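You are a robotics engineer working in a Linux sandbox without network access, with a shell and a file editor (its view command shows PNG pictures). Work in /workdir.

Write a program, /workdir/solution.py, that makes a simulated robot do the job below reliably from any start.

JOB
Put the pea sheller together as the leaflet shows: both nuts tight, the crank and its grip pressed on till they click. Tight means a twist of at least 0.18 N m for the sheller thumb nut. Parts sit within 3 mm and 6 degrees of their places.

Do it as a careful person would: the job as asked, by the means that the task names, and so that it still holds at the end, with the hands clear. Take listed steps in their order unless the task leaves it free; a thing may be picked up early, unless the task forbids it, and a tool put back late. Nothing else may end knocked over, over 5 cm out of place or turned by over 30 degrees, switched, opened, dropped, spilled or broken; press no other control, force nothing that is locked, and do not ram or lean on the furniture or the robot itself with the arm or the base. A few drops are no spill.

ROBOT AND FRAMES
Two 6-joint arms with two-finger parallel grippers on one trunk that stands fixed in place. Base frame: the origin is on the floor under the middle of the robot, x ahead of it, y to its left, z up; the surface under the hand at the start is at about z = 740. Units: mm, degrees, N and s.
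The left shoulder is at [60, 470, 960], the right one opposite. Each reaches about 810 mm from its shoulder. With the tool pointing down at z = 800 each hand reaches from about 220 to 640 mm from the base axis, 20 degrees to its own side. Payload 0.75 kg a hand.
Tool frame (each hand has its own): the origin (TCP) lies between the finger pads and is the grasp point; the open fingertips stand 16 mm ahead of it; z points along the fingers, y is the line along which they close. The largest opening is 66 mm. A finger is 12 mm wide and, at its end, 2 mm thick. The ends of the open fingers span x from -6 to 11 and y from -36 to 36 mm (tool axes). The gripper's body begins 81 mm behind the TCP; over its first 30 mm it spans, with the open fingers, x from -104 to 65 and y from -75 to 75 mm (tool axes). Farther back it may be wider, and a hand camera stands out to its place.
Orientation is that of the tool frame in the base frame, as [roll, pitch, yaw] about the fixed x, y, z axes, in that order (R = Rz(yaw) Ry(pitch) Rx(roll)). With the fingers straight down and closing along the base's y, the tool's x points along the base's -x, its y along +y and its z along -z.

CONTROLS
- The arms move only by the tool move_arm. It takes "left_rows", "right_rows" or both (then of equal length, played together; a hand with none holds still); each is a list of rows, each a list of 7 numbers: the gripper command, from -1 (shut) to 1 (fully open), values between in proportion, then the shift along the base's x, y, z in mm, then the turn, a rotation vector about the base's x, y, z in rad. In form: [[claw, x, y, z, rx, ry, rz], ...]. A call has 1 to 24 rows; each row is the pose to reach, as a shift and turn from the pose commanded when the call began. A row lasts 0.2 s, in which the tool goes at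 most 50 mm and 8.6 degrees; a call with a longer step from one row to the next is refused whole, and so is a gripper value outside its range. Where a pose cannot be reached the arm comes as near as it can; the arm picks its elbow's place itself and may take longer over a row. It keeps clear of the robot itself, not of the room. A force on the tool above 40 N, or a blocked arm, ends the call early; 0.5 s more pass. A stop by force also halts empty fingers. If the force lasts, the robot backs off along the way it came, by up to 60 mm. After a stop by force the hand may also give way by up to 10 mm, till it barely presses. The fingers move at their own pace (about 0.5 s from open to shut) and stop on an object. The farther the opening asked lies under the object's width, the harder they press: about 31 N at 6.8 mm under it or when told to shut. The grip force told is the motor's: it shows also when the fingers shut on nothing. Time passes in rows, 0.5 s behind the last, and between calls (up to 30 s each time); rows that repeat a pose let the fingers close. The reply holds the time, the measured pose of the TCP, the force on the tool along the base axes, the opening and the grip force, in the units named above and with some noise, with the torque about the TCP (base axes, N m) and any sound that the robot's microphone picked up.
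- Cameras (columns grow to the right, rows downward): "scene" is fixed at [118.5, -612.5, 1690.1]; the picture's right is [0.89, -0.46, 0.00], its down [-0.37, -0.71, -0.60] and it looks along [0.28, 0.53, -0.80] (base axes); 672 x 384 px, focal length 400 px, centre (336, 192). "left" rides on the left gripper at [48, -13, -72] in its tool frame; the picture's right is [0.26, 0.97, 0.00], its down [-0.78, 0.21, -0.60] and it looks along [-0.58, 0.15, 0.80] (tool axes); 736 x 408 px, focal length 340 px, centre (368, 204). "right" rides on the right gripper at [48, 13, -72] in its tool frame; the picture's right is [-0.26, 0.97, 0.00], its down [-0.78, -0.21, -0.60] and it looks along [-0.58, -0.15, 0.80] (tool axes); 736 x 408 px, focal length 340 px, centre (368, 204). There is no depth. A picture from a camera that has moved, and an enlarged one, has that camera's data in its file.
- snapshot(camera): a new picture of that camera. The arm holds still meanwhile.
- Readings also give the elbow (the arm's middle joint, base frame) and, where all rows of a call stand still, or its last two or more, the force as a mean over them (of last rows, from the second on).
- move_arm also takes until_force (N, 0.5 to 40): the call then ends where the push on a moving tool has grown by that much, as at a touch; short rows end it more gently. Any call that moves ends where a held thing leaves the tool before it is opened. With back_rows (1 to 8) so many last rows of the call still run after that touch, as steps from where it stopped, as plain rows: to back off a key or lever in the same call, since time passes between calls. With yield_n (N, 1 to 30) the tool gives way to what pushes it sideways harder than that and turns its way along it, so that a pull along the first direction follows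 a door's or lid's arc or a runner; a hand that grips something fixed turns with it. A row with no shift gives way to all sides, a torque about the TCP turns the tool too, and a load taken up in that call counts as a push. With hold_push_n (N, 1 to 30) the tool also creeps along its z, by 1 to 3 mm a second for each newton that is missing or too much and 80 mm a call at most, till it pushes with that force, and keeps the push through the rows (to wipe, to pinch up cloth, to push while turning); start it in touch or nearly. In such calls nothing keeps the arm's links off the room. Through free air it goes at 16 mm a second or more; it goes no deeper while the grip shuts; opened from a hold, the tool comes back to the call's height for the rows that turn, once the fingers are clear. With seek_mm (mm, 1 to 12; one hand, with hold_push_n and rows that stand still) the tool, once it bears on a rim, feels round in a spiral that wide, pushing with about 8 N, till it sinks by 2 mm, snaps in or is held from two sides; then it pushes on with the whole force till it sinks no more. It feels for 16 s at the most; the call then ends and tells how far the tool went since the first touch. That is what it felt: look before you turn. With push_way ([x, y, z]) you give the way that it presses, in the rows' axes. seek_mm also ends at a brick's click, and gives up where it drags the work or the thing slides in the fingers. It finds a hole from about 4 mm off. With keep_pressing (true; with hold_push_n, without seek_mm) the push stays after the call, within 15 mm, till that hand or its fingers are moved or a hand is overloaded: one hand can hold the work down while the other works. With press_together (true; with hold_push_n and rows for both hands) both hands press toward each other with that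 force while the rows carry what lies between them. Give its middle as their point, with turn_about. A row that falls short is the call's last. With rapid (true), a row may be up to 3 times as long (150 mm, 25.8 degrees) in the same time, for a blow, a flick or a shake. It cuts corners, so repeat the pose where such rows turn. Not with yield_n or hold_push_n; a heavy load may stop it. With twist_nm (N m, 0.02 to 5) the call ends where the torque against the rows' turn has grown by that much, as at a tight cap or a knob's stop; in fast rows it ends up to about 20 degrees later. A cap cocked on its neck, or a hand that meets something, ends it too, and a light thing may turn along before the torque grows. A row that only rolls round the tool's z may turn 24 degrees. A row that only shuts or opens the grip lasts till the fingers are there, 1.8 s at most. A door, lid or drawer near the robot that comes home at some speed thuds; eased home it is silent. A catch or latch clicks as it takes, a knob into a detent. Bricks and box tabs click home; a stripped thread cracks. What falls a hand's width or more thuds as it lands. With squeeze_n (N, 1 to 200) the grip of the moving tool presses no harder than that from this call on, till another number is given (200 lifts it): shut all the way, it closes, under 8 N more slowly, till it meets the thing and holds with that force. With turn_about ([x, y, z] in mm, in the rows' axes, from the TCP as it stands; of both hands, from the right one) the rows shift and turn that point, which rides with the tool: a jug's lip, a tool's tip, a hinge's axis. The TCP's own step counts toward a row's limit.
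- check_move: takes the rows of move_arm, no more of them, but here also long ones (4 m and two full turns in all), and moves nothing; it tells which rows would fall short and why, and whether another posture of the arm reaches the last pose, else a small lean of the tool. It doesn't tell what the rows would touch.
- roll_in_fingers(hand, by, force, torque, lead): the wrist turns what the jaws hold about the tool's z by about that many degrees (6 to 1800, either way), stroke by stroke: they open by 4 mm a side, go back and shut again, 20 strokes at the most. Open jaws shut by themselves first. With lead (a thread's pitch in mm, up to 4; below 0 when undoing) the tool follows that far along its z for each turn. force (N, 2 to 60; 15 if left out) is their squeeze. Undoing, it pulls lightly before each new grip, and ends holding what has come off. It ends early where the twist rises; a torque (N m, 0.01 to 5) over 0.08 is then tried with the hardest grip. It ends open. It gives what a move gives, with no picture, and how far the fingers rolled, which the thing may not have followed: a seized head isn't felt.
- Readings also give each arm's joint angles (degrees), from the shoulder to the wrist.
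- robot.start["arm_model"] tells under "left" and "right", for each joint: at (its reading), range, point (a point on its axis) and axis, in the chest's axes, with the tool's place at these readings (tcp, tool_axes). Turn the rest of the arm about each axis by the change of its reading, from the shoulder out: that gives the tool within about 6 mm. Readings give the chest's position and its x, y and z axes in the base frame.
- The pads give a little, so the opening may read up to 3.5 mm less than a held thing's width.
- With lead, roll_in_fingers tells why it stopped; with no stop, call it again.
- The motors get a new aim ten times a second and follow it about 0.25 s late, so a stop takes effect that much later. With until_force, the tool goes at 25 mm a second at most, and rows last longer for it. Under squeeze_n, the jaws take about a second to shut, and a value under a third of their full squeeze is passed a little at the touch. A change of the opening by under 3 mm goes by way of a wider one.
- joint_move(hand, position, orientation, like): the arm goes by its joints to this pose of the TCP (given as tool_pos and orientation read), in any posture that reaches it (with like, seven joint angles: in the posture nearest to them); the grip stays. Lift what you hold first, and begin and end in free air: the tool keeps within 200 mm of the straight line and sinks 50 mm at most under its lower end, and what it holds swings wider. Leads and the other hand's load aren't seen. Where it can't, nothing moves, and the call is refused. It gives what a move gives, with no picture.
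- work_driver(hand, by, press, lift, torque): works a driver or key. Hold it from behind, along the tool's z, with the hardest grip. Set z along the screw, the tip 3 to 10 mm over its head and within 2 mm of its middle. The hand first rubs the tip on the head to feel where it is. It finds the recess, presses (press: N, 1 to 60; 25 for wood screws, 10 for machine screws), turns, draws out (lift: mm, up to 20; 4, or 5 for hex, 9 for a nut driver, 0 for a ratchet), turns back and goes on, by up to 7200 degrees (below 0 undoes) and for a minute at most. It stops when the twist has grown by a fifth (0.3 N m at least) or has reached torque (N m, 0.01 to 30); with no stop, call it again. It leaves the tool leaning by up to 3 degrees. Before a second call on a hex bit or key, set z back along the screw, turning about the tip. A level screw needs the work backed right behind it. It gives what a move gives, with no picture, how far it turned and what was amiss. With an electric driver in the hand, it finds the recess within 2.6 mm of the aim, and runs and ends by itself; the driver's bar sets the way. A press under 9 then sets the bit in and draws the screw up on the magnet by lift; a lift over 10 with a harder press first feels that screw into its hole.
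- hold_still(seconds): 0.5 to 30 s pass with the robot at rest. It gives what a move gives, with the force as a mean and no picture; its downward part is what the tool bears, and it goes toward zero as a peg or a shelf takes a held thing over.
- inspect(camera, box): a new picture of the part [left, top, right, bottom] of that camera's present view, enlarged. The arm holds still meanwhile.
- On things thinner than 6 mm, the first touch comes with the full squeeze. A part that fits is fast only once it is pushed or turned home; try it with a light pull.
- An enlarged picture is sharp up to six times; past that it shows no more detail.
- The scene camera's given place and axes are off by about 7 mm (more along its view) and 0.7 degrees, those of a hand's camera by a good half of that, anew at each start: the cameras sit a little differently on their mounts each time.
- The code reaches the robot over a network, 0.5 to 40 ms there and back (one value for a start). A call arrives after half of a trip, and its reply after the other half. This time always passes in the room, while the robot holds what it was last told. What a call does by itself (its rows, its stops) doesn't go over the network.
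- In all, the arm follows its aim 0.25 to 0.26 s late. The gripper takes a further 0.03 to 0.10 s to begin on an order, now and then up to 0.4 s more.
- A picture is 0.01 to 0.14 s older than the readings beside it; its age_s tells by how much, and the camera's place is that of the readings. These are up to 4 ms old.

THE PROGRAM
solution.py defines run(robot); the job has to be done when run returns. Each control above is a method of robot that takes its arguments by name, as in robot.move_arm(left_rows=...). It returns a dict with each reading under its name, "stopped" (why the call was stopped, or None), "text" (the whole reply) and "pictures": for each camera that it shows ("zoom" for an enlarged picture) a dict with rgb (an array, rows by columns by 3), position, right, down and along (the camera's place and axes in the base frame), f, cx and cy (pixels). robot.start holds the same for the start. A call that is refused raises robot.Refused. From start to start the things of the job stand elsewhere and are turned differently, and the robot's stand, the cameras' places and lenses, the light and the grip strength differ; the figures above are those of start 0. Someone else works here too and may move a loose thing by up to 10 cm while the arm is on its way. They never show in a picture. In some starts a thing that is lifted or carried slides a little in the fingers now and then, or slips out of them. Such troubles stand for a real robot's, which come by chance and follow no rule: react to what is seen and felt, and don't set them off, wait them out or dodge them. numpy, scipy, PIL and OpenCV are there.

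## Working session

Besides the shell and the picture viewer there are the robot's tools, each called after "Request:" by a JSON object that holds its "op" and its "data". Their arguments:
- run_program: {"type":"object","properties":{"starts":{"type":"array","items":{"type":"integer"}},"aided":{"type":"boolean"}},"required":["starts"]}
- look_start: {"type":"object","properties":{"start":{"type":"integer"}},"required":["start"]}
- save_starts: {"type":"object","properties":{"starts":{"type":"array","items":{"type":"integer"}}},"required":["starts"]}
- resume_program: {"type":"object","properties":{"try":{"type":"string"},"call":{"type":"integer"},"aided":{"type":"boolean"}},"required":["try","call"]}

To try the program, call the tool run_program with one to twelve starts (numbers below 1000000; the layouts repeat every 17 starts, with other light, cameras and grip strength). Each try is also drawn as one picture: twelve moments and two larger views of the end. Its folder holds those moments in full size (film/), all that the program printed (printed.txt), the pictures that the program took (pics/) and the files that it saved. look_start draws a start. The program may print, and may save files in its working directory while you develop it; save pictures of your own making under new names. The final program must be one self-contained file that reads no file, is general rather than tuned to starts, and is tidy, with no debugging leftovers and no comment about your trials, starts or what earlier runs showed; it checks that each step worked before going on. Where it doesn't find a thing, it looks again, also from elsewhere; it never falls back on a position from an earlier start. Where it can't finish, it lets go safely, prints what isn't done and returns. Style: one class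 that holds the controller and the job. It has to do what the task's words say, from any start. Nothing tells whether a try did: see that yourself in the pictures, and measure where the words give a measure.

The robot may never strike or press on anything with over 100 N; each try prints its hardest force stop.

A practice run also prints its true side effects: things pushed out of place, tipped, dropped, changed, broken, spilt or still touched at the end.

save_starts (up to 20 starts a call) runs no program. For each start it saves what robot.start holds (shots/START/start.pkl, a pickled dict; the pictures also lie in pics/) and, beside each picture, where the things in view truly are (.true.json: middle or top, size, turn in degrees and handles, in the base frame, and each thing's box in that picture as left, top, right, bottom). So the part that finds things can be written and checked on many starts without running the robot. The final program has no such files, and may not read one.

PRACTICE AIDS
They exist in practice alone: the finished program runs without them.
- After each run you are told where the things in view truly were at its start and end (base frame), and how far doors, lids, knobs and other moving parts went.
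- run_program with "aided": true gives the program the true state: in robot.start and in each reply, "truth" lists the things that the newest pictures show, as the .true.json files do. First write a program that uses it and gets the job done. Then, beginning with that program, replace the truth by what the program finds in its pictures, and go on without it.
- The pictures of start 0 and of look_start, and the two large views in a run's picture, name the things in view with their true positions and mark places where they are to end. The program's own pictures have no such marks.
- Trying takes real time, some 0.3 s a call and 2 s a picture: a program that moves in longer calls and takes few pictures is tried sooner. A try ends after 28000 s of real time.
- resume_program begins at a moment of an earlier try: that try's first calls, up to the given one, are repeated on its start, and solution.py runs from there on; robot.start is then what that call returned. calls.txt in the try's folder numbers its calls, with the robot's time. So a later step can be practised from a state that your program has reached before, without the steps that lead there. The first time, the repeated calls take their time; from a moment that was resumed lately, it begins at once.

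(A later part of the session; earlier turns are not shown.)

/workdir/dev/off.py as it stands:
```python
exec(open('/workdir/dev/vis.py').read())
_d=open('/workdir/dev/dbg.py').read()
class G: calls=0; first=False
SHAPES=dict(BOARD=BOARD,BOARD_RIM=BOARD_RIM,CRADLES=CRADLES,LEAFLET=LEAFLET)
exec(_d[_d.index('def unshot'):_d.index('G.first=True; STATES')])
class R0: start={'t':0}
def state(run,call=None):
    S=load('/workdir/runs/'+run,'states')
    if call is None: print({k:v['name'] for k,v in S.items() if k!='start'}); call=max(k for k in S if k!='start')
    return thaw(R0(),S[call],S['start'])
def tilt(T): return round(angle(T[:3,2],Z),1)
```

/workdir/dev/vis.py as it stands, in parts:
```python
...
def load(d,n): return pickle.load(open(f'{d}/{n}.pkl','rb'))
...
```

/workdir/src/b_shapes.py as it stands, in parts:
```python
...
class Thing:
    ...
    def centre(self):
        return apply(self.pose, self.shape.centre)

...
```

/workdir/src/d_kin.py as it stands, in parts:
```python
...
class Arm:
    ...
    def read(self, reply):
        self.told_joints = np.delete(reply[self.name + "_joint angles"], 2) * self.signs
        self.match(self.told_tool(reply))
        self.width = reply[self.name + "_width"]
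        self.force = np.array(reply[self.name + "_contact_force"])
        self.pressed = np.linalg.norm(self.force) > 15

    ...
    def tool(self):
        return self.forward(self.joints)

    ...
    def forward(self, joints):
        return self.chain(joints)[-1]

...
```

Request:
{"op": "run_program", "data": {"starts": [82,78,77,72,62,67,69,70,80,81,83,76]}}

```text
start 82: the program ran to its end; ended at 2193 s after 1730 calls; force stops 0; side effects: sheller grip on the floor; picture: runs/034_start82/film.png
truly, at the start (base frame, mm): sheller frame middle [512.0, 165.0, 822.0], turned 149.0 degrees; bronze bearing fork middle [407.0, 629.0, 764.0], turned 135.0 degrees; black pressure block middle [315.0, 348.0, 752.0], turned 103.0 degrees; roller spring middle [465.0, 318.0, 747.0], turned -171.0 degrees; tin pod guide middle [545.0, -80.0, 763.0], turned -90.0 degrees; bronze bearing fork middle [340.0, 213.0, 764.0], turned 121.0 degrees; black pressure block middle [470.0, 443.0, 761.0], turned -82.0 degrees; roller spring middle [333.0, 302.0, 749.0], turned 75.0 degrees; tin pod guide middle [615.0, -80.0, 763.0], turned -90.0 degrees; white pea catcher middle [362.0, -57.0, 764.0], turned -42.0 degrees; yellow hull catcher middle [468.0, -55.0, 764.0], turned -90.0 degrees; green drive roller middle [615.0, 478.0, 766.0], turned 178.0 degrees; cream top roller middle [550.0, 490.0, 766.0], turned -169.0 degrees; blue bridge plate middle [530.0, -285.0, 759.0], turned -66.0 degrees; sheller thumb nut middle [330.0, 562.0, 752.0], turned 64.0 degrees; sheller thumb nut middle [343.0, 430.0, 757.0], turned -2.0 degrees
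truly, at the end (base frame, mm): sheller frame middle [381.0, 93.0, 822.0], turned 96.0 degrees; black pressure block middle [387.0, 31.0, 861.0], turned -84.0 degrees; tin pod guide middle [423.0, 97.0, 824.0], turned -85.0 degrees; bronze bearing fork middle [388.0, 31.0, 824.0], turned 96.0 degrees; tin pod guide middle [339.0, 90.0, 824.0], turned -84.0 degrees; white pea catcher middle [446.0, 99.0, 767.0], turned 95.0 degrees; yellow hull catcher middle [316.0, 86.0, 767.0], turned -85.0 degrees; blue bridge plate middle [379.0, 92.0, 893.0], turned 96.0 degrees; sheller thumb nut middle [355.0, 153.0, 897.0], turned 43.0 degrees; sheller thumb nut middle [367.0, 30.0, 897.0], turned -108.0 degrees; black crank grip middle [265.0, -148.0, 10.0], turned 39.0 degrees; sheller roller board middle [495.0, 470.0, 759.0], turned -90.0 degrees
setback: the spring isn't where it was
setback: as it is held, the pod guide can't be set down there
setback: the arm was stopped: stopped in row 1 (right hand): the held thing left the tool; the commanded pose is now the measured one
stopped: the crank grip couldn't be fitted
not done: crank grip

start 78: the program ran to its end; ended at 1477 s after 1075 calls; force stops 0; side effects: none; picture: runs/034_start78/film.png
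truly, at the start (base frame, mm): sheller frame middle [439.0, 90.0, 822.0], turned 109.0 degrees; bronze bearing fork middle [739.0, 394.0, 764.0], turned -157.0 degrees; black pressure block middle [340.0, 536.0, 750.0], turned 148.0 degrees; roller spring middle [508.0, 226.0, 749.0], turned -99.0 degrees; tin pod guide middle [545.0, -180.0, 763.0], turned -90.0 degrees; bronze bearing fork middle [368.0, 439.0, 773.0], turned -160.0 degrees; black pressure block middle [454.0, 289.0, 761.0], turned 115.0 degrees; roller spring middle [605.0, 188.0, 749.0], turned 58.0 degrees; tin pod guide middle [615.0, -180.0, 763.0], turned -90.0 degrees; white pea catcher middle [331.0, -111.0, 762.0], turned 100.0 degrees; yellow hull catcher middle [468.0, -155.0, 764.0], turned -90.0 degrees; green drive roller middle [615.0, 391.0, 766.0], turned -170.0 degrees; cream top roller middle [550.0, 402.0, 766.0], turned -159.0 degrees; blue bridge plate middle [571.0, -421.0, 757.0], turned -131.0 degrees; sheller thumb nut middle [624.0, 138.0, 748.0], turned 167.0 degrees; sheller thumb nut middle [475.0, 395.0, 757.0], turned 32.0 degrees
truly, at the end (base frame, mm): sheller frame middle [387.0, 89.0, 822.0], turned 96.0 degrees; bronze bearing fork middle [380.0, 151.0, 824.0], turned -84.0 degrees; bronze bearing fork middle [394.0, 27.0, 824.0], turned -84.0 degrees; black pressure block middle [395.0, 27.0, 861.0], turned -84.0 degrees; tin pod guide middle [346.0, 84.0, 824.0], turned -84.0 degrees; white pea catcher middle [452.0, 97.0, 767.0], turned 96.0 degrees; yellow hull catcher middle [324.0, 83.0, 767.0], turned -84.0 degrees; green drive roller middle [386.0, 99.0, 813.0], turned -174.0 degrees; cream top roller middle [387.0, 88.0, 843.0], turned -174.0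 degrees; blue bridge plate middle [386.0, 89.0, 893.0], turned 96.0 degrees; sheller thumb nut middle [374.0, 25.0, 897.0], turned 58.0 degrees; sheller thumb nut middle [360.0, 148.0, 897.0], turned -6.0 degrees; sheller crank middle [378.0, 183.0, 788.0], turned 6.0 degrees; black crank grip middle [379.0, 198.0, 761.0], turned 6.0 degrees; sheller roller board middle [499.0, 381.0, 759.0], turned -89.0 degrees; sheller guide board middle [500.0, -230.0, 759.0], turned -90.0 degrees
setback: the fingers met something on the way to the white pea catcher
setback: the spring has moved
setback: the spring isn't where it was
The pea sheller is put together.

start 77: the program ran to its end; ended at 1689 s after 1242 calls; force stops 0; side effects: none; picture: runs/034_start77/film.png
truly, at the start (base frame, mm): sheller frame middle [530.0, 25.0, 822.0], turned -87.0 degrees; bronze bearing fork middle [447.0, 321.0, 773.0], turned 24.0 degrees; black pressure block middle [345.0, 186.0, 761.0], turned 143.0 degrees; tin pod guide middle [501.0, -104.0, 754.0], turned -2.0 degrees; bronze bearing fork middle [664.0, 141.0, 764.0], turned 17.0 degrees; black pressure block middle [387.0, 42.0, 752.0], turned -63.0 degrees; tin pod guide middle [615.0, -230.0, 763.0], turned -90.0 degrees; white pea catcher middle [533.0, -322.0, 764.0], turned -130.0 degrees; yellow hull catcher middle [468.0, -205.0, 764.0], turned -90.0 degrees; green drive roller middle [615.0, 328.0, 766.0], turned 177.0 degrees; cream top roller middle [550.0, 340.0, 766.0], turned 123.0 degrees; blue bridge plate middle [470.0, -459.0, 757.0], turned -147.0 degrees; sheller thumb nut middle [357.0, 314.0, 757.0], turned -117.0 degrees; sheller thumb nut middle [309.0, 359.0, 748.0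], turned -88.0 degrees; sheller crank middle [356.0, -55.0, 754.0], turned 42.0 degrees; black crank grip middle [308.0, -328.0, 760.0], turned -4.0 degrees
truly, at the end (base frame, mm): sheller frame middle [382.0, 95.0, 822.0], turned -85.0 degrees; bronze bearing fork middle [376.0, 158.0, 824.0], turned 95.0 degrees; tin pod guide middle [340.0, 92.0, 824.0], turned -85.0 degrees; bronze bearing fork middle [388.0, 34.0, 824.0], turned 95.0 degrees; black pressure block middle [387.0, 34.0, 861.0], turned 95.0 degrees; tin pod guide middle [423.0, 99.0, 824.0], turned 95.0 degrees; white pea catcher middle [319.0, 91.0, 767.0], turned -85.0 degrees; yellow hull catcher middle [446.0, 101.0, 767.0], turned -85.0 degrees; green drive roller middle [383.0, 85.0, 813.0], turned -175.0 degrees; cream top roller middle [382.0, 96.0, 843.0], turned -175.0 degrees; blue bridge plate middle [384.0, 96.0, 893.0], turned -85.0 degrees; sheller thumb nut middle [396.0, 159.0, 897.0], turned 103.0 degrees; sheller thumb nut middle [407.0, 35.0, 897.0], turned -78.0 degrees; sheller crank middle [392.0, 1.0, 788.0], turned 5.0 degrees; black crank grip middle [395.0, -13.0, 761.0], turned -175.0 degrees; sheller roller board middle [497.0, 320.0, 759.0], turned -90.0 degrees
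setback: the arm was stopped: stopped in row 10 (left hand): the held thing left the tool; the commanded pose is now the measured one
setback: the arm was stopped: stopped in row 15 (right hand): the held thing left the tool; the commanded pose is now the measured one
The pea sheller is put together.

start 72: the program ran to its end; ended at 1312 s after 955 calls; force stops 0; side effects: none; picture: runs/034_start72/film.png
truly, at the start (base frame, mm): sheller frame middle [496.0, 60.0, 822.0], turned -97.0 degrees; bronze bearing fork middle [363.0, 479.0, 764.0], turned 116.0 degrees; roller spring middle [270.0, 139.0, 749.0], turned 92.0 degrees; tin pod guide middle [454.0, -180.0, 763.0], turned 136.0 degrees; bronze bearing fork middle [269.0, 209.0, 768.0], turned 77.0 degrees; black pressure block middle [337.0, 393.0, 761.0], turned 31.0 degrees; roller spring middle [306.0, 443.0, 758.0], turned -125.0 degrees; tin pod guide middle [565.0, -230.0, 763.0], turned -90.0 degrees; white pea catcher middle [319.0, 67.0, 755.0], turned -155.0 degrees; yellow hull catcher middle [318.0, -360.0, 764.0], turned 101.0 degrees; green drive roller middle [565.0, 328.0, 766.0], turned 175.0 degrees; cream top roller middle [500.0, 340.0, 766.0], turned -175.0 degrees; blue bridge plate middle [491.0, -463.0, 758.0], turned -59.0 degrees; sheller thumb nut middle [363.0, 230.0, 757.0], turned -144.0 degrees; sheller thumb nut middle [316.0, -89.0, 748.0], turned 167.0 degrees; sheller crank middle [434.0, -302.0, 763.0], turned -41.0 degrees
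truly, at the end (base frame, mm): sheller frame middle [352.0, 95.0, 822.0], turned -91.0 degrees; bronze bearing fork middle [352.0, 34.0, 824.0], turned -90.0 degrees; black pressure block middle [351.0, 34.0, 861.0], turned 89.0 degrees; tin pod guide middle [311.0, 96.0, 824.0], turned 89.0 degrees; tin pod guide middle [394.0, 94.0, 824.0], turned 89.0 degrees; white pea catcher middle [287.0, 95.0, 767.0], turned 89.0 degrees; yellow hull catcher middle [417.0, 93.0, 767.0], turned -91.0 degrees; green drive roller middle [352.0, 85.0, 813.0], turned 0.0 degrees; cream top roller middle [353.0, 96.0, 843.0], turned 180.0 degrees; blue bridge plate middle [353.0, 95.0, 893.0], turned -91.0 degrees; sheller thumb nut middle [373.0, 157.0, 897.0], turned 99.0 degrees; sheller thumb nut middle [371.0, 33.0, 897.0], turned 51.0 degrees; sheller crank middle [353.0, 0.0, 788.0], turned 0.0 degrees; black crank grip middle [354.0, -14.0, 761.0], turned 180.0 degrees; sheller roller board middle [449.0, 320.0, 759.0], turned -90.0 degrees; sheller guide board middle [450.0, -280.0, 759.0], turned -90.0 degrees
The pea sheller is put together.

start 62: the program ran to its end; ended at 1656 s after 1177 calls; force stops 0; side effects: none; picture: runs/034_start62/film.png
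truly, at the start (base frame, mm): sheller frame middle [535.0, 25.0, 822.0], turned -90.0 degrees; bronze bearing fork middle [431.0, 202.0, 773.0], turned 63.0 degrees; black pressure block middle [326.0, 214.0, 757.0], turned 111.0 degrees; roller spring middle [361.0, 108.0, 749.0], turned -167.0 degrees; tin pod guide middle [620.0, -212.0, 763.0], turned 109.0 degrees; bronze bearing fork middle [373.0, 363.0, 773.0], turned 53.0 degrees; black pressure block middle [446.0, 480.0, 752.0], turned -52.0 degrees; roller spring middle [509.0, -88.0, 749.0], turned -58.0 degrees; tin pod guide middle [347.0, -350.0, 763.0], turned 91.0 degrees; white pea catcher middle [382.0, -205.0, 764.0], turned -90.0 degrees; yellow hull catcher middle [363.0, -61.0, 755.0], turned -124.0 degrees; green drive roller middle [615.0, 328.0, 766.0], turned 163.0 degrees; cream top roller middle [550.0, 340.0, 766.0], turned 177.0 degrees; blue bridge plate middle [562.0, -371.0, 761.0], turned 0.0 degrees; sheller thumb nut middle [522.0, 234.0, 757.0], turned 3.0 degrees; sheller thumb nut middle [559.0, 142.0, 748.0], turned 61.0 degrees
truly, at the end (base frame, mm): sheller frame middle [383.0, 92.0, 822.0], turned -93.0 degrees; tin pod guide middle [341.0, 94.0, 824.0], turned 87.0 degrees; bronze bearing fork middle [380.0, 30.0, 824.0], turned 88.0 degrees; black pressure block middle [380.0, 30.0, 861.0], turned 88.0 degrees; tin pod guide middle [425.0, 89.0, 824.0], turned -92.0 degrees; white pea catcher middle [318.0, 94.0, 767.0], turned -93.0 degrees; yellow hull catcher middle [447.0, 90.0, 767.0], turned -92.0 degrees; green drive roller middle [382.0, 81.0, 813.0], turned 178.0 degrees; cream top roller middle [383.0, 93.0, 843.0], turned 178.0 degrees; blue bridge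 plate middle [385.0, 92.0, 893.0], turned -93.0 degrees; sheller thumb nut middle [406.0, 153.0, 897.0], turned -137.0 degrees; sheller thumb nut middle [400.0, 29.0, 897.0], turned -44.0 degrees; sheller crank middle [381.0, -3.0, 788.0], turned -2.0 degrees; black crank grip middle [382.0, -17.0, 761.0], turned 178.0 degrees; sheller roller board middle [498.0, 320.0, 759.0], turned -90.0 degrees; sheller guide board middle [500.0, -280.0, 759.0], turned -90.0 degrees
setback: the thumb nut has left the fingers
setback: the spring has moved
setback: the spring isn't where it was
setback: the fingers met something on the way to the yellow hull catcher
The pea sheller is put together.

start 67: the program ran to its end; ended at 1327 s after 947 calls; force stops 0; side effects: none; picture: runs/034_start67/film.png
truly, at the start (base frame, mm): sheller frame middle [501.0, -26.0, 822.0], turned -93.0 degrees; bronze bearing fork middle [304.0, 264.0, 773.0], turned -1.0 degrees; black pressure block middle [303.0, 441.0, 752.0], turned 138.0 degrees; roller spring middle [382.0, 350.0, 758.0], turned -180.0 degrees; tin pod guide middle [569.0, -472.0, 763.0], turned -75.0 degrees; bronze bearing fork middle [482.0, 157.0, 773.0], turned 92.0 degrees; black pressure block middle [414.0, 313.0, 761.0], turned 88.0 degrees; roller spring middle [424.0, 101.0, 749.0], turned -174.0 degrees; tin pod guide middle [565.0, -280.0, 763.0], turned -90.0 degrees; white pea catcher middle [307.0, -40.0, 755.0], turned -112.0 degrees; yellow hull catcher middle [457.0, -415.0, 764.0], turned -31.0 degrees; green drive roller middle [565.0, 278.0, 766.0], turned 163.0 degrees; cream top roller middle [500.0, 290.0, 766.0], turned 121.0 degrees; blue bridge plate middle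 [528.0, -155.0, 752.0], turned -2.0 degrees; sheller thumb nut middle [656.0, 273.0, 748.0], turned -147.0 degrees; sheller thumb nut middle [351.0, 98.0, 748.0], turned -139.0 degrees
truly, at the end (base frame, mm): sheller frame middle [345.0, 40.0, 822.0], turned -91.0 degrees; bronze bearing fork middle [344.0, -21.0, 824.0], turned 89.0 degrees; black pressure block middle [344.0, -21.0, 861.0], turned -91.0 degrees; tin pod guide middle [387.0, 39.0, 824.0], turned -91.0 degrees; tin pod guide middle [303.0, 41.0, 824.0], turned 89.0 degrees; white pea catcher middle [281.0, 42.0, 767.0], turned 89.0 degrees; yellow hull catcher middle [409.0, 39.0, 767.0], turned -91.0 degrees; green drive roller middle [344.0, 29.0, 813.0], turned 0.0 degrees; cream top roller middle [345.0, 41.0, 843.0], turned 0.0 degrees; blue bridge plate middle [347.0, 41.0, 893.0], turned -91.0 degrees; sheller thumb nut middle [364.0, -22.0, 897.0], turned 60.0 degrees; sheller thumb nut middle [365.0, 102.0, 897.0], turned -59.0 degrees; sheller crank middle [345.0, -55.0, 788.0], turned 0.0 degrees; black crank grip middle [346.0, -69.0, 761.0], turned 180.0 degrees; sheller guide board middle [450.0, -330.0, 759.0], turned -90.0 degrees; sheller roller board middle [448.0, 270.0, 759.0], turned -90.0 degrees
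setback: the spring has moved
setback: the spring isn't where it was
The pea sheller is put together.

start 69: the program ran to its end; ended at 1206 s after 912 calls; force stops 0; side effects: none; picture: runs/034_start69/film.png
truly, at the start (base frame, mm): sheller frame middle [465.0, 137.0, 822.0], turned -75.0 degrees; bronze bearing fork middle [317.0, 511.0, 773.0], turned 15.0 degrees; black pressure block middle [495.0, 296.0, 761.0], turned 162.0 degrees; roller spring middle [288.0, 637.0, 749.0], turned -60.0 degrees; tin pod guide middle [495.0, -130.0, 763.0], turned -90.0 degrees; bronze bearing fork middle [275.0, 527.0, 764.0], turned 174.0 degrees; black pressure block middle [382.0, 330.0, 761.0], turned -171.0 degrees; roller spring middle [372.0, 399.0, 758.0], turned 140.0 degrees; tin pod guide middle [565.0, -130.0, 763.0], turned -90.0 degrees; white pea catcher middle [307.0, -169.0, 764.0], turned 80.0 degrees; yellow hull catcher middle [304.0, -62.0, 764.0], turned 172.0 degrees; green drive roller middle [565.0, 428.0, 766.0], turned -160.0 degrees; cream top roller middle [500.0, 440.0, 766.0], turned 129.0 degrees; blue bridge plate middle [480.0, -308.0, 761.0], turned 153.0 degrees; sheller thumb nut middle [689.0, 390.0, 748.0], turned -142.0 degrees; sheller crank middle [323.0, -350.0, 754.0], turned 173.0 degrees
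truly, at the end (base frame, mm): sheller frame middle [358.0, 115.0, 822.0], turned -84.0 degrees; bronze bearing fork middle [352.0, 177.0, 824.0], turned 96.0 degrees; black pressure block middle [364.0, 54.0, 861.0], turned 95.0 degrees; tin pod guide middle [316.0, 111.0, 824.0], turned -84.0 degrees; bronze bearing fork middle [364.0, 53.0, 824.0], turned 96.0 degrees; tin pod guide middle [400.0, 119.0, 824.0], turned -84.0 degrees; white pea catcher middle [294.0, 110.0, 767.0], turned 95.0 degrees; yellow hull catcher middle [422.0, 120.0, 767.0], turned 95.0 degrees; green drive roller middle [359.0, 104.0, 813.0], turned 6.0 degrees; cream top roller middle [358.0, 116.0, 843.0], turned 6.0 degrees; blue bridge plate middle [360.0, 115.0, 893.0], turned -84.0 degrees; sheller thumb nut middle [372.0, 178.0, 897.0], turned 160.0 degrees; sheller thumb nut middle [384.0, 55.0, 897.0], turned 112.0 degrees; sheller crank middle [369.0, 21.0, 788.0], turned 6.0 degrees; black crank grip middle [372.0, 6.0, 761.0], turned -174.0 degrees; sheller roller board middle [449.0, 420.0, 759.0], turned -90.0 degrees
The pea sheller is put together.

start 70: the program ran to its end; ended at 1488 s after 1070 calls; force stops 0; side effects: none; picture: runs/034_start70/film.png
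truly, at the start (base frame, mm): sheller frame middle [554.0, 0.0, 822.0], turned -83.0 degrees; bronze bearing fork middle [392.0, 92.0, 764.0], turned 129.0 degrees; black pressure block middle [450.0, 418.0, 757.0], turned 129.0 degrees; roller spring middle [378.0, 420.0, 749.0], turned -97.0 degrees; tin pod guide middle [545.0, -280.0, 763.0], turned -90.0 degrees; bronze bearing fork middle [502.0, 423.0, 764.0], turned 65.0 degrees; black pressure block middle [344.0, 315.0, 761.0], turned -55.0 degrees; roller spring middle [353.0, -21.0, 749.0], turned -40.0 degrees; tin pod guide middle [616.0, -267.0, 763.0], turned -86.0 degrees; white pea catcher middle [343.0, -309.0, 764.0], turned -3.0 degrees; yellow hull catcher middle [468.0, -255.0, 764.0], turned -90.0 degrees; green drive roller middle [615.0, 278.0, 766.0], turned -174.0 degrees; cream top roller middle [550.0, 290.0, 766.0], turned -164.0 degrees; blue bridge plate middle [438.0, -482.0, 758.0], turned -178.0 degrees; sheller thumb nut middle [391.0, 178.0, 757.0], turned 119.0 degrees; sheller thumb nut middle [583.0, 394.0, 757.0], turned 169.0 degrees
truly, at the end (base frame, mm): sheller frame middle [382.0, -4.0, 822.0], turned -90.0 degrees; tin pod guide middle [340.0, -4.0, 824.0], turned 90.0 degrees; tin pod guide middle [424.0, -3.0, 824.0], turned -90.0 degrees; white pea catcher middle [317.0, -1.0, 770.0], turned 90.0 degrees; yellow hull catcher middle [445.0, -3.0, 767.0], turned -90.0 degrees; green drive roller middle [382.0, -15.0, 813.0], turned 0.0 degrees; blue bridge plate middle [383.0, -3.0, 893.0], turned -90.0 degrees; sheller thumb nut middle [402.0, 58.0, 897.0], turned 120.0 degrees; sheller thumb nut middle [402.0, -66.0, 897.0], turned 98.0 degrees; sheller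 crank middle [380.0, -99.0, 788.0], turned -180.0 degrees; black crank grip middle [379.0, -113.0, 761.0], turned 0.0 degrees; sheller guide board middle [500.0, -330.0, 759.0], turned -90.0 degrees; sheller roller board middle [498.0, 270.0, 759.0], turned -90.0 degrees
setback: the pressure block has moved
The pea sheller is put together.

start 80: the program ran to its end; ended at 1466 s after 1046 calls; force stops 0; side effects: none; picture: runs/034_start80/film.png
truly, at the start (base frame, mm): sheller frame middle [485.0, 25.0, 822.0], turned -90.0 degrees; bronze bearing fork middle [481.0, 239.0, 773.0], turned 118.0 degrees; black pressure block middle [289.0, 459.0, 758.0], turned -140.0 degrees; roller spring middle [351.0, 162.0, 747.0], turned 180.0 degrees; tin pod guide middle [360.0, -374.0, 763.0], turned -78.0 degrees; bronze bearing fork middle [322.0, 529.0, 764.0], turned 140.0 degrees; roller spring middle [282.0, 82.0, 749.0], turned -76.0 degrees; tin pod guide middle [564.0, -164.0, 763.0], turned -71.0 degrees; white pea catcher middle [327.0, -91.0, 755.0], turned -71.0 degrees; yellow hull catcher middle [312.0, -223.0, 764.0], turned 161.0 degrees; green drive roller middle [552.0, 336.0, 766.0], turned 150.0 degrees; cream top roller middle [486.0, 345.0, 766.0], turned 126.0 degrees; blue bridge plate middle [537.0, -369.0, 761.0], turned 113.0 degrees; sheller thumb nut middle [287.0, 200.0, 757.0], turned -157.0 degrees; sheller thumb nut middle [419.0, 201.0, 757.0], turned -90.0 degrees; sheller crank middle [442.0, -103.0, 754.0], turned -137.0 degrees
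truly, at the end (base frame, mm): sheller frame middle [342.0, 93.0, 822.0], turned -89.0 degrees; tin pod guide middle [384.0, 95.0, 824.0], turned 91.0 degrees; bronze bearing fork middle [343.0, 31.0, 824.0], turned 91.0 degrees; black pressure block middle [343.0, 32.0, 861.0], turned -89.0 degrees; tin pod guide middle [300.0, 93.0, 824.0], turned -89.0 degrees; white pea catcher middle [278.0, 93.0, 767.0], turned -90.0 degrees; yellow hull catcher middle [407.0, 93.0, 767.0], turned 91.0 degrees; green drive roller middle [342.0, 83.0, 813.0], turned 1.0 degrees; cream top roller middle [343.0, 94.0, 843.0], turned 1.0 degrees; blue bridge plate middle [343.0, 92.0, 893.0], turned -89.0 degrees; sheller thumb nut middle [363.0, 32.0, 897.0], turned 168.0 degrees; sheller thumb nut middle [361.0, 156.0, 897.0], turned -70.0 degrees; sheller crank middle [344.0, -1.0, 788.0], turned 2.0 degrees; black crank grip middle [345.0, -16.0, 761.0], turned 1.0 degrees; sheller roller board middle [435.0, 322.0, 759.0], turned -87.0 degrees; sheller guide board middle [454.0, -283.0, 759.0], turned -91.0 degrees
setback: the thumb nut has left the fingers
The pea sheller is put together.

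start 81: the program ran to its end; ended at 1578 s after 1152 calls; force stops 0; side effects: none; picture: runs/034_start81/film.png
truly, at the start (base frame, mm): sheller frame middle [552.0, 16.0, 822.0], turned -96.0 degrees; bronze bearing fork middle [402.0, 485.0, 750.0], turned -36.0 degrees; black pressure block middle [325.0, 358.0, 756.0], turned 157.0 degrees; roller spring middle [333.0, 49.0, 749.0], turned 153.0 degrees; tin pod guide middle [545.0, -230.0, 763.0], turned -90.0 degrees; bronze bearing fork middle [594.0, 159.0, 764.0], turned 94.0 degrees; black pressure block middle [431.0, 138.0, 752.0], turned -19.0 degrees; roller spring middle [585.0, 208.0, 758.0], turned -122.0 degrees; tin pod guide middle [615.0, -230.0, 763.0], turned -90.0 degrees; white pea catcher middle [329.0, -171.0, 762.0], turned -99.0 degrees; yellow hull catcher middle [435.0, -142.0, 764.0], turned 51.0 degrees; green drive roller middle [615.0, 328.0, 766.0], turned 174.0 degrees; cream top roller middle [550.0, 340.0, 766.0], turned -174.0 degrees; blue bridge plate middle [562.0, -370.0, 761.0], turned 0.0 degrees; sheller thumb nut middle [430.0, 233.0, 757.0], turned -43.0 degrees; sheller thumb nut middle [457.0, 330.0, 757.0], turned 133.0 degrees
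truly, at the end (base frame, mm): sheller frame middle [383.0, 94.0, 822.0], turned -90.0 degrees; bronze bearing fork middle [384.0, 32.0, 824.0], turned 90.0 degrees; black pressure block middle [383.0, 32.0, 861.0], turned -90.0 degrees; roller spring middle [384.0, 33.0, 872.0], turned 63.0 degrees; tin pod guide middle [341.0, 94.0, 824.0], turned -90.0 degrees; bronze bearing fork middle [384.0, 157.0, 824.0], turned -90.0 degrees; tin pod guide middle [425.0, 94.0, 824.0], turned -90.0 degrees; white pea catcher middle [320.0, 95.0, 767.0], turned -90.0 degrees; yellow hull catcher middle [447.0, 94.0, 767.0], turned -89.0 degrees; green drive roller middle [384.0, 83.0, 813.0], turned 0.0 degrees; cream top roller middle [384.0, 95.0, 843.0], turned 0.0 degrees; blue bridge plate middle [385.0, 94.0, 893.0], turned -90.0 degrees; sheller thumb nut middle [403.0, 156.0, 897.0], turned -175.0 degrees; sheller thumb nut middle [404.0, 32.0, 897.0], turned -180.0 degrees; sheller crank middle [386.0, -1.0, 788.0], turned 1.0 degrees; black crank grip middle [388.0, -15.0, 761.0], turned 0.0 degrees
setback: something lies where the white pea catcher was to go
The pea sheller is put together.

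start 83: the program ran to its end; ended at 1440 s after 1178 calls; force stops 0; side effects: sheller bridge on the floor; picture: runs/034_start83/film.png
truly, at the start (base frame, mm): sheller frame middle [368.0, 166.0, 822.0], turned -87.0 degrees; bronze bearing fork middle [265.0, 502.0, 764.0], turned 178.0 degrees; black pressure block middle [406.0, 412.0, 761.0], turned -5.0 degrees; roller spring middle [382.0, 519.0, 758.0], turned -119.0 degrees; tin pod guide middle [567.0, 119.0, 754.0], turned 126.0 degrees; bronze bearing fork middle [578.0, 600.0, 764.0], turned -149.0 degrees; black pressure block middle [291.0, 639.0, 752.0], turned -7.0 degrees; roller spring middle [631.0, 450.0, 749.0], turned 3.0 degrees; tin pod guide middle [565.0, -130.0, 763.0], turned -90.0 degrees; white pea catcher middle [319.0, 4.0, 755.0], turned -9.0 degrees; yellow hull catcher middle [418.0, -105.0, 764.0], turned -90.0 degrees; green drive roller middle [565.0, 428.0, 766.0], turned 172.0 degrees; cream top roller middle [500.0, 440.0, 766.0], turned 128.0 degrees; blue bridge plate middle [466.0, -369.0, 757.0], turned -118.0 degrees; sheller thumb nut middle [268.0, 443.0, 748.0], turned -40.0 degrees; sheller thumb nut middle [478.0, 312.0, 757.0], turned 60.0 degrees
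truly, at the end (base frame, mm): sheller frame middle [368.0, 166.0, 822.0], turned -87.0 degrees; bronze bearing fork middle [365.0, 228.0, 824.0], turned 93.0 degrees; black pressure block middle [365.0, 228.0, 861.0], turned -87.0 degrees; roller spring middle [365.0, 227.0, 872.0], turned 60.0 degrees; tin pod guide middle [326.0, 164.0, 824.0], turned 93.0 degrees; bronze bearing fork middle [371.0, 104.0, 824.0], turned -87.0 degrees; black pressure block middle [371.0, 104.0, 861.0], turned -88.0 degrees; roller spring middle [371.0, 104.0, 872.0], turned -174.0 degrees; tin pod guide middle [410.0, 168.0, 824.0], turned -87.0 degrees; white pea catcher middle [305.0, 164.0, 767.0], turned -87.0 degrees; yellow hull catcher middle [433.0, 169.0, 767.0], turned -87.0 degrees; green drive roller middle [368.0, 155.0, 813.0], turned 3.0 degrees; cream top roller middle [368.0, 166.0, 843.0], turned 3.0 degrees; sheller thumb nut middle [268.0, 443.0, 748.0], turned -40.0 degrees; sheller thumb nut middle [476.0, 312.0, 757.0], turned 60.0 degrees; sheller crank middle [267.0, -263.0, 754.0], turned 75.0 degrees
setback: the yellow hull catcher has moved
setback: the pod guide has moved
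setback: the fingers met something on the way to the bridge
setback: the bridge won't go into its seat
stopped: the bridge couldn't be fitted
not done: bridge, thumb nut, thumb nut, crank, crank grip

start 76: the program ran to its end; ended at 1460 s after 1032 calls; force stops 0; side effects: none; picture: runs/034_start76/film.png
truly, at the start (base frame, mm): sheller frame middle [445.0, -29.0, 822.0], turned -89.0 degrees; bronze bearing fork middle [348.0, 84.0, 764.0], turned -158.0 degrees; black pressure block middle [736.0, 279.0, 752.0], turned -151.0 degrees; roller spring middle [596.0, 119.0, 747.0], turned 4.0 degrees; tin pod guide middle [519.0, -521.0, 754.0], turned -9.0 degrees; bronze bearing fork middle [586.0, 443.0, 750.0], turned 61.0 degrees; black pressure block middle [494.0, 123.0, 757.0], turned -23.0 degrees; roller spring middle [307.0, 83.0, 749.0], turned -58.0 degrees; tin pod guide middle [523.0, -147.0, 754.0], turned 179.0 degrees; white pea catcher middle [358.0, -255.0, 764.0], turned 176.0 degrees; yellow hull catcher middle [463.0, -247.0, 764.0], turned -90.0 degrees; green drive roller middle [615.0, 278.0, 766.0], turned -179.0 degrees; cream top roller middle [550.0, 290.0, 766.0], turned -169.0 degrees; blue bridge plate middle [376.0, -415.0, 761.0], turned -86.0 degrees; sheller thumb nut middle [469.0, 285.0, 757.0], turned -46.0 degrees; sheller thumb nut middle [668.0, 90.0, 748.0], turned 5.0 degrees
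truly, at the end (base frame, mm): sheller frame middle [374.0, 1.0, 822.0], turned -90.0 degrees; bronze bearing fork middle [375.0, 64.0, 824.0], turned -90.0 degrees; tin pod guide middle [416.0, 2.0, 824.0], turned -90.0 degrees; bronze bearing fork middle [375.0, -60.0, 824.0], turned -90.0 degrees; black pressure block middle [375.0, 64.0, 861.0], turned 91.0 degrees; tin pod guide middle [332.0, 1.0, 824.0], turned 90.0 degrees; white pea catcher middle [310.0, 2.0, 767.0], turned -90.0 degrees; yellow hull catcher middle [438.0, 3.0, 767.0], turned -89.0 degrees; green drive roller middle [375.0, -9.0, 813.0], turned 180.0 degrees; cream top roller middle [374.0, 2.0, 843.0], turned -180.0 degrees; blue bridge plate middle [375.0, 1.0, 893.0], turned -90.0 degrees; sheller thumb nut middle [394.0, 64.0, 897.0], turned 23.0 degrees; sheller thumb nut middle [395.0, -60.0, 897.0], turned -4.0 degrees; sheller crank middle [376.0, -93.0, 788.0], turned 0.0 degrees; black crank grip middle [377.0, -108.0, 761.0], turned 180.0 degrees; sheller guide board middle [495.0, -322.0, 759.0], turned -90.0 degrees
setback: the bearing fork has moved
setback: the pod guide has left the fingers
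setback: the thumb nut has moved
The pea sheller is put together.
```

```bash
cd /workdir && sed -n '/===== .* crank cpu/,$p' runs/034_start82/o.txt | grep -v "   sight" | cut -c1-230 | head -70
```

```text
===== [1140 1545s] crank cpu 292 wall 3107
[1144 1553s] prepare crank right at [ 356.3 -310.9  755.7] moved [ 2.   2.3 -8.9] tilt 0.3 m 0.8 w 24 way [ 0.  0. -1.] spot [355.4 -72.2 749.7] v 382
[1157 1568s] pick width 22.1 fit 0.51 310.5 [ 2.5 -2.8 -0.1] hold-nom [-0.   0.3  0.   0.5 -0.   1.1]
[1158 1568s] gauge 0.78 241 d [ 0.  -1.1  0.5  0.4 -0.   0.6] w 22.1 v 384
[1161 1575s] gauge 0.78 242 d [ 0.2 -0.1 -0.4 -0.2  0.   0.5] w 22.1 v 385
[1162 1576s]   settle True [-0.   0.8 -0.8] [-0.   0.1 -0.3] n 0
[1170 1590s] prepare crank left at [374.3 -84.4 764.1] moved [-2.9 -1.1  0.8] tilt 0.6 m 0.72 w 24 way [ 0.7  0.  -0.7] spot None v 386
[1181 1605s] pick width 22.7 fit 0.32 364.5 [0. 0. 0.] hold-nom [-0.   0.7  0.   0.5  0.  -0.4]
[1182 1605s] gauge 0.66 206 d [-0.1 -0.2 -1.5 -2.2  0.2  3.1] w 22.7 v 388
[1186 1617s] gauge 0.66 202 d [-0.2 -1.1  0.9 -1.6  0.   1.1] w 21.9 v 390
[1190 1621s]   settle True [ 0.2  0.1 -0.6] [-0.1  0.   0. ] n 3
[1192 1623s] feed True [ 4.7 -1.3 -0.8] [0.1 0.  0. ] calls 2
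[1193 1624s]    pressing [-0.6 -1.4  0.3] [-0.1 -0.3  0.1] F [ 2.9  3.  -1.9] w 21.9
[1194 1625s] !! move_arm ['heard: snap']
[1194 1625s]    pressing [-2.6 -1.2 -0.5] [ 0.1 -0.1  0.4] F [4.5 2.4 6. ] w 21.9
[1200 1629s] sight_crank 0.55 379.5 pin at [91.  -0.1 21. ] [ 0.1  0.1 -0.  -0.  -0.7 -1.9] v 392
[1201 1629s] misfit crank 0.57 380 [ 0.   0.1  0.2 -0.2 -0.9 -2.1]  v 393
===== [1201 1629s] crank grip cpu 304 wall 3231
[1205 1640s] prepare crank grip right at [ 607.  -237.   769.9] moved [ 3.8 -4.  -8.6] tilt 0.6 m 0.76 w 19 way [-0.5  0.  -0.9] spot [374.3 -51.8 749.6] v 394
[1214 1652s] pick width 17.8 fit 0.64 307.2 [ 0.7 -0.8 -0.5] hold-nom [ 0.  -0.6 -0.   0.2 -0.   0.1]
[1215 1652s] gauge 0.57 190 d [-0.3  0.1  0.3 -0.5 -0.1  0.8] w 17.8 v 396
[1217 1658s] gauge 0.68 282 d [  1.2 -21.1  -0.4  10.5  -0.1   0.7] w 18.8 v 397
[1218 1660s] !! move_arm ['heard: thud', 'stopped in row 1 (right hand): the held thing left the tool; the commanded pose is now the measured one']
[1218 1660s] SETBACK the arm was stopped: stopped in row 1 (right hand): the held thing left the tool; the commanded pose is now the measured one v 397 ['install', 'fit_part', 'put_down', 'straight', 'follow', 'play']
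===== [1218 1660s] setback cpu 313 wall 3268
===== [1729 2190s] leave cpu 424 wall 4140
===== [1730 2193s] end cpu 424 wall 4142
```

```bash
cd /workdir && sed -n '/===== .* bridge cpu/,$p' runs/034_start83/o.txt | grep -v "   sight" | cut -c1-230 | head -70; echo; echo ==== 70; sed -n '/===== .* white pea catcher cpu/,/===== .* bearing fork/p' runs/034_start70/o.txt | cut -c1-200
```

```text
===== [606 818s] bridge cpu 209 wall 1664
[610 829s] prepare bridge right at [ 464.1 -373.4  749.5] moved [-1.4 -7.5 -6.3] tilt 3.2 m 0.83 w 12 way [-0.7  0.  -0.7] spot None v 209
[621 839s]   settle False [1.6 2.4 3.2] [-0.   0.  -0.2] n 5
[622 841s] SETBACK the fingers met something on the way to the bridge v 210 ['install', 'fit_part', 'pick']
===== [622 841s] setback cpu 211 wall 1684
[630 855s] prepare bridge right at [ 464.5 -378.4  755.9] moved [ 1.4 -6.4  5.1] tilt 3.7 m 0.8 w 12 way [-0.7  0.  -0.7] spot None v 212
[639 864s] pick width 11.5 fit 0.55 401.25 [-1.   1.5 -1.2] hold-nom [-0.   0.5 -0.  -0.9 -0.  -0.2]
[640 864s] gauge 0.71 250 d [ 1.   1.3 -0.5  2.3  0.   1.9] w 11.5 v 214
[643 870s] gauge 0.7 248 d [ 0.1 -0.4 -0.2  0.3  0.  -0. ] w 11.5 v 216
[650 877s]   settle True [ 0.   0.8 -0.7] [0.2 0.  0.1] n 6
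[655 893s] feed False [-0.8 -0.7 22.3] [ 0.1 -0.2 -0.3] calls 5
[660 898s] withdraw calls 5
[662 898s] gauge 0.71 248 d [ 0.9 -0.1 -0.6 -0.2  0.  -0.3] w 11.5 v 218
[669 906s]   settle True [ 0.5 -0.9 -0.4] [0.1 0.1 0.1] n 6
[674 922s] feed False [-1.5  0.9 22.9] [ 0.3 -0.4 -0.2] calls 5
[678 929s] withdraw calls 4
[680 929s] gauge 0.71 248 d [-0.   0.3 -0.1 -0.1  0.1 -0.1] w 11.5 v 220
[687 936s]   settle False [ 0.7 -0.  -5.6] [0.1 0.4 0.3] n 6
[692 951s] feed False [-1.1  0.6 22.8] [ 0.1 -0.8 -0.3] calls 5
[696 957s] withdraw calls 4
[698 957s] gauge 0.7 248 d [-0.1  0.3 -0.  -0.1  0.1 -0.1] w 11.5 v 222
[705 964s]   settle False [ 1.3 -0.2 -3. ] [-0.2  0.7  0.5] n 6
[710 981s] feed False [-1.4  0.3 23.1] [ 0.1 -0.7 -0.4] calls 5
[715 986s] withdraw calls 5
[715 986s] withdraw calls 0
[715 986s] SETBACK the bridge won't go into its seat v 222 ['install', 'fit_part', 'mount', 'insert']
===== [715 986s] setback cpu 218 wall 2033
[716 986s] gauge 0.7 249 d [-0.1  0.2  0.1 -0.1  0.   0. ] w 11.5 v 223
[717 986s] gauge 0.7 248 d [ 0.  -0.  -0.  -0.1  0.   0.1] w 11.5 v 224
[718 991s] !! move_arm ['stopped in row 8 (right hand): the arm was blocked; the commanded pose is now the measured one']
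[719 991s] gauge 0.69 248 d [-0.1  0.1  0.1 -0.1 -0.   0.1] w 11.5 v 225
[724 1000s] !! move_arm ['heard: thud, thud']
===== [1177 1435s] leave cpu 339 wall 2815
===== [1178 1440s] end cpu 339 wall 2820

==== 70
===== [272 349s] white pea catcher cpu 134 wall 919
[276 357s] prepare white pea catcher right at [ 343.8 -305.2  764.3] moved [-1.8 -1.9  0.6] tilt 1.8 m 0.83 w 2.8 way [ 0.  0. -1.] spot None v 163
[287 367s] pick width 1.9 fit 0.71 685.0 [ 0.8  0.4 -0.3] hold-nom [-0.  -0.1  0.  -0.2  0.   0.6]
[288 367s] gauge 0.63 465 d [-0.1 -0.1  0.2 -0.4  0.2  1.1] w 1.9 v 165
[291 380s]   sight 0.49 559 [-0.1  0.  -0.1 -0.8 -1.2 -0.2] v 166
[292 380s] gauge 0.69 475 d [-0.3  0.2  0.1  0.1  0.   0.2] w 1.9 v 167
[298 385s]   settle True [ 0.3  0.6 -0.9] [-0.   0.1  0. ] n 5
[303 397s] feed True [-0.6  0.3  3.3] [ 0.2 -0.3  0.1] calls 5
[308 401s]   sight 0.58 1570 [-0.  -0.1 -0.   0.3 -0.2 -0.1] v 168
[309 401s] misfit white pea catcher 0.49 590 [-0.2 -0.1  0.1  0.3 -0.6  0.9]  v 169
===== [309 401s] yellow hull catcher cpu 144 wall 989
[312 406s] prepare yellow hull catcher right at [ 469.1 -250.1  763.7] moved [-1.5  0.9  0.1] tilt 0.2 m 0.84 w 2.8 way [-0.3  0.  -1. ] spot None v 170
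[320 414s] pick width 2.2 fit 0.64 577.5 [ 0.1  0.6 -0.1] hold-nom [ 0.   0.4  0.   0.3  0.  -0.6]
[321 414s] gauge 0.52 428 d [ 0.1  1.  -0.4  1.2  0.3  0.8] w 2.2 v 172
[323 422s]   sight 0.74 361 [-0.   0.   0.   0.3 -0.3  0. ] v 173
[324 422s] gauge 0.73 410 d [-0.1 -2.4  0.6  3.6 -0.2  2.9] w 2.2 v 174
[331 429s]   settle False [-0.8  1.   5.1] [-0.   0.  -0.1] n 6
[338 450s] feed True [1.5 0.5 3.1] [-0.1  0.1 -0. ] calls 7
[343 455s]   sight 0.55 1515 [ 0.  -0.  -0.   0.7 -0.  -0.2] v 175
[344 455s] misfit yellow hull catcher 0.65 612 [-0.5 -0.1  0.  -0.4 -1.   1. ]  v 176
===== [344 455s] bearing fork cpu 150 wall 1060
```

```bash
cd /workdir && cat dev/sh.py; SC=0.6 NC=3 python3 dev/sh.py 034_start83 212 213 214 215 216 217 218 221 222; ls runs/034_start83/film; sed -n 712,728p runs/034_start83/calls.txt
```

```text
# usage: sh.py run idx... ; draws last fit (red) and its start (green)
exec(open('/workdir/dev/vis.py').read())
KINDS['frame']=FRAME
ims=[]; args=sys.argv[1:]; sc=float(os.environ.get('SC',0.6)); nc=int(os.environ.get('NC',3))
for a in args:
    if not a.lstrip('-').isdigit(): S=load('runs/'+a,'shots'); continue
    s=S[int(a)]; v=shot(s); items=[]; txt='%s %s'%(a,s['by'][0])
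    if s['fits'] and not os.environ.get('RAW'):
        n,p0,p1,score,l=max(s['fits'],key=lambda f:f[3]); items=[(KINDS[n].shape,p1)]; txt+=' %s %.2f'%(n,score)
    ims.append(draw(v,items,sc=sc,txt=txt))
sheet(ims,nc)
00_0s.png
01_50s.png
02_99s.png
03_142s.png
04_221s.png
05_354s.png
06_485s.png
07_748s.png
08_874s.png
09_1025s.png
10_1267s.png
11_1440s.png
712 983.9 s move_arm
713 984.6 s move_arm
714 985.5 s move_arm
715 986.2 s move_arm
716 986.3 s inspect
717 986.9 s inspect
718 990.6 s move_arm
719 990.7 s inspect
720 995.9 s move_arm
721 997.4 s move_arm
722 998.1 s move_arm
723 999.0 s move_arm
724 1000.0 s move_arm
725 1001.5 s move_arm
726 1002.4 s move_arm
727 1004.1 s move_arm
728 1004.2 s snapshot
```

View /workdir/v/a.png

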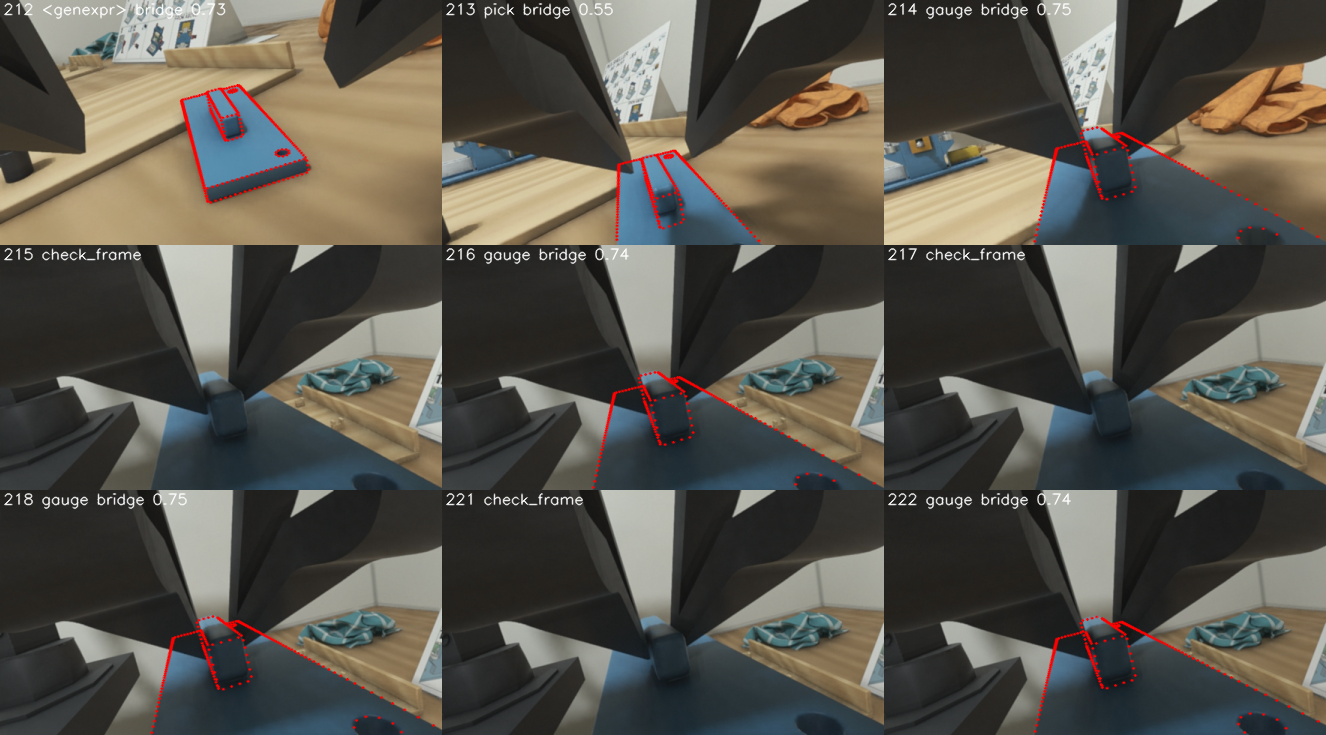

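```bash
cd /workdir && cat > /tmp/t12.py <<'EOF'
exec(open('/workdir/dev/off.py').read())
M=load('runs/034_start83','moves'); j=state('034_start83',715)
print('top',j.top,'frame',j.frame[:3,3],{k:T[:3,3] for k,(s,T) in j.furniture.items()})
for m in M:
    if 640<=m['call']<=652 or 713<=m['call']<=728:
        a=j.arms[m['h']=='right']; T=a.forward(m['q1']); G_=a.forward(m['path'][-1])
        print(m['call'],m['h'],'at',T[:3,3],'z',T[:3,2],'goal',G_[:3,3],'q',m['q1'],'F',m['force'],m['load'])
print([ (t.kind.name,t.centre.round()) for t in j.things if t.seat is None])
print(j.arms[0].tool[:3,3], j.arms[0].joints)
EOF
python3 /tmp/t12.py; python3 - <<'EOF'
from PIL import Image
a=[Image.open('/workdir/runs/034_start83/film/%s.png'%n) for n in ('08_874s','09_1025s')]
w,h=a[0].size; print(w,h); im=Image.new('RGB',(2*w,h)); [im.paste(x,(i*w,0)) for i,x in enumerate(a)]; im.save('/workdir/v/a.png')
EOF
```

```text
top [[ 239. -541.]
 [ 744.  801.]] frame [361.26 162.01 740.26] {'stand': array([0., 0., 0.]), 'wall': array([  0., 801.,   0.]), 'unknown': array([0., 0., 0.]), 'left board': array([444.  , 422.  , 740.25]), 'left rim': array([444.  , 422.  , 740.25]), 'right board': array([ 444.  , -178.  ,  740.25]), 'right rim': array([ 444.  , -178.  ,  740.25]), 'leaflet': array([648.  , 126.  , 740.25]), 'cream roller cradles': array([493.61, 442.22, 766.54]), 'green roller cradles': array([558.92, 443.61, 766.27])}
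641 right at [359.33 152.22 935.66] z [-0.06  0.71 -0.7 ] goal [361.91 155.12 949.72] q [ 57.17  52.65  40.93  33.28  52.51 -47.49] F [-4.4 -7.6 -0.7] bridge
644 right at [360.98 154.87 934.54] z [-0.06  0.72 -0.7 ] goal [361.95 155.41 939.95] q [ 57.17  53.45  39.79  33.35  52.4  -47.6 ] F [-5.8 -9.3 -1.4] bridge
645 right at [362.31 155.02 936.87] z [-0.05  0.72 -0.69] goal [361.75 155.48 939.86] q [ 57.14  53.4   39.48  33.06  52.41 -47.28] F [ 6.   8.5 -2.6] bridge
646 right at [359.98 153.64 935.64] z [-0.06  0.71 -0.7 ] goal [362.03 155.47 940.05] q [ 57.18  53.32  39.63  33.04  53.1  -47.58] F [-3.6 -5.  -4.1] bridge
647 right at [361.19 154.18 937.56] z [-0.05  0.71 -0.7 ] goal [361.88 155.58 939.95] q [ 57.16  53.32  39.36  32.88  52.98 -47.38] F [-2.8 -4.2 -2.7] bridge
648 right at [362.16 155.63 937.35] z [-0.05  0.72 -0.69] goal [361.94 155.61 938.99] q [ 57.14  53.36  39.6   33.37  52.16 -47.79] F [ 2.2  2.5 -1.6] bridge
649 right at [360.76 154.7  938.92] z [-0.06  0.72 -0.69] goal [361.86 155.46 939.9 ] q [ 57.15  53.23  39.41  33.25  52.88 -47.34] F [-0.7 -1.1 -3.9] bridge
650 right at [362.7  155.46 939.28] z [-0.05  0.72 -0.69] goal [361.93 155.52 939.69] q [ 57.14  53.2   39.55  33.12  52.17 -47.27] F [ 3.   3.9 -1. ] bridge
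651 right at [362.62 157.27 932.12] z [-0.05  0.73 -0.68] goal [361.94 155.42 928.95] q [ 57.13  53.31  41.14  34.72  50.15 -49.44] F [-1.  -1.4 10.2] bridge
652 right at [362.62 157.27 932.12] z [-0.05  0.73 -0.68] goal [361.94 155.42 926.95] q [ 57.13  53.31  41.14  34.72  50.15 -49.44] F [ 0.1  1.3 10.3] bridge
713 right at [363.02 156.51 942.53] z [-0.06  0.73 -0.68] goal [362.95 156.97 944.79] q [ 56.77  53.65  38.56  34.84  52.89 -47.96] F [-0.9 -0.1 -6.2] bridge
714 right at [362.78 156.44 948.42] z [-0.07  0.73 -0.68] goal [362.95 156.97 951.02] q [ 56.77  53.55  37.63  34.45  53.79 -47.23] F [-1.  -1.1 -5.2] bridge
715 right at [362.83 156.37 951.93] z [-0.06  0.73 -0.68] goal [362.96 156.97 953.63] q [ 56.78  53.33  37.43  34.28  53.98 -46.92] F [-0.2 -0.9 -5.1] bridge
720 right at [ 324.43 -101.52  894.66] z [ 0.05 -0.   -1.  ] goal [ 324.   -106.    870.06] q [55.44 23.48 89.41 -2.38 65.72 55.47] F [0.3 1.2 0.2] bridge
721 right at [ 324.53 -104.44  880.7 ] z [ 0.03  0.   -1.  ] goal [ 324.   -106.    870.06] q [54.77 24.39 90.82 -1.28 63.77 55.02] F [0.9 1.  0.1] bridge
722 right at [ 324.21 -104.64  879.31] z [ 0.03  0.   -1.  ] goal [ 324.   -106.    868.06] q [54.79 24.44 91.02 -1.28 63.51 55.03] F [ 1.1  1.3 -0.3] bridge
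725 right at [ 322.02 -101.55  937.07] z [ 0.07  0.   -1.  ] goal [ 322.47 -103.76  922.83] q [56.17 19.8  86.72 -3.45 71.03 56.85] F [-0.1  0.  -2.1] None
727 right at [ 270.21   93.03 1038.22] z [ 0.05  0.46 -0.88] goal [ 270.41   94.17 1028.52] q [67.03 33.61 49.04  8.21 70.69 85.72] F [-4.2 -6.1 -3.3] None
[('thumb nut', array([262., 445., 750.])), ('thumb nut', array([471., 309., 758.])), ('crank grip', array([ 346., -270.,  769.])), ('bridge', array([363., 163., 932.])), ('crank', array([ 266., -263.,  755.]))]
[ 297.8   432.4  1033.51] [ -9.55 -22.6  117.61  -0.08  84.27  -9.5 ]
640 400
```

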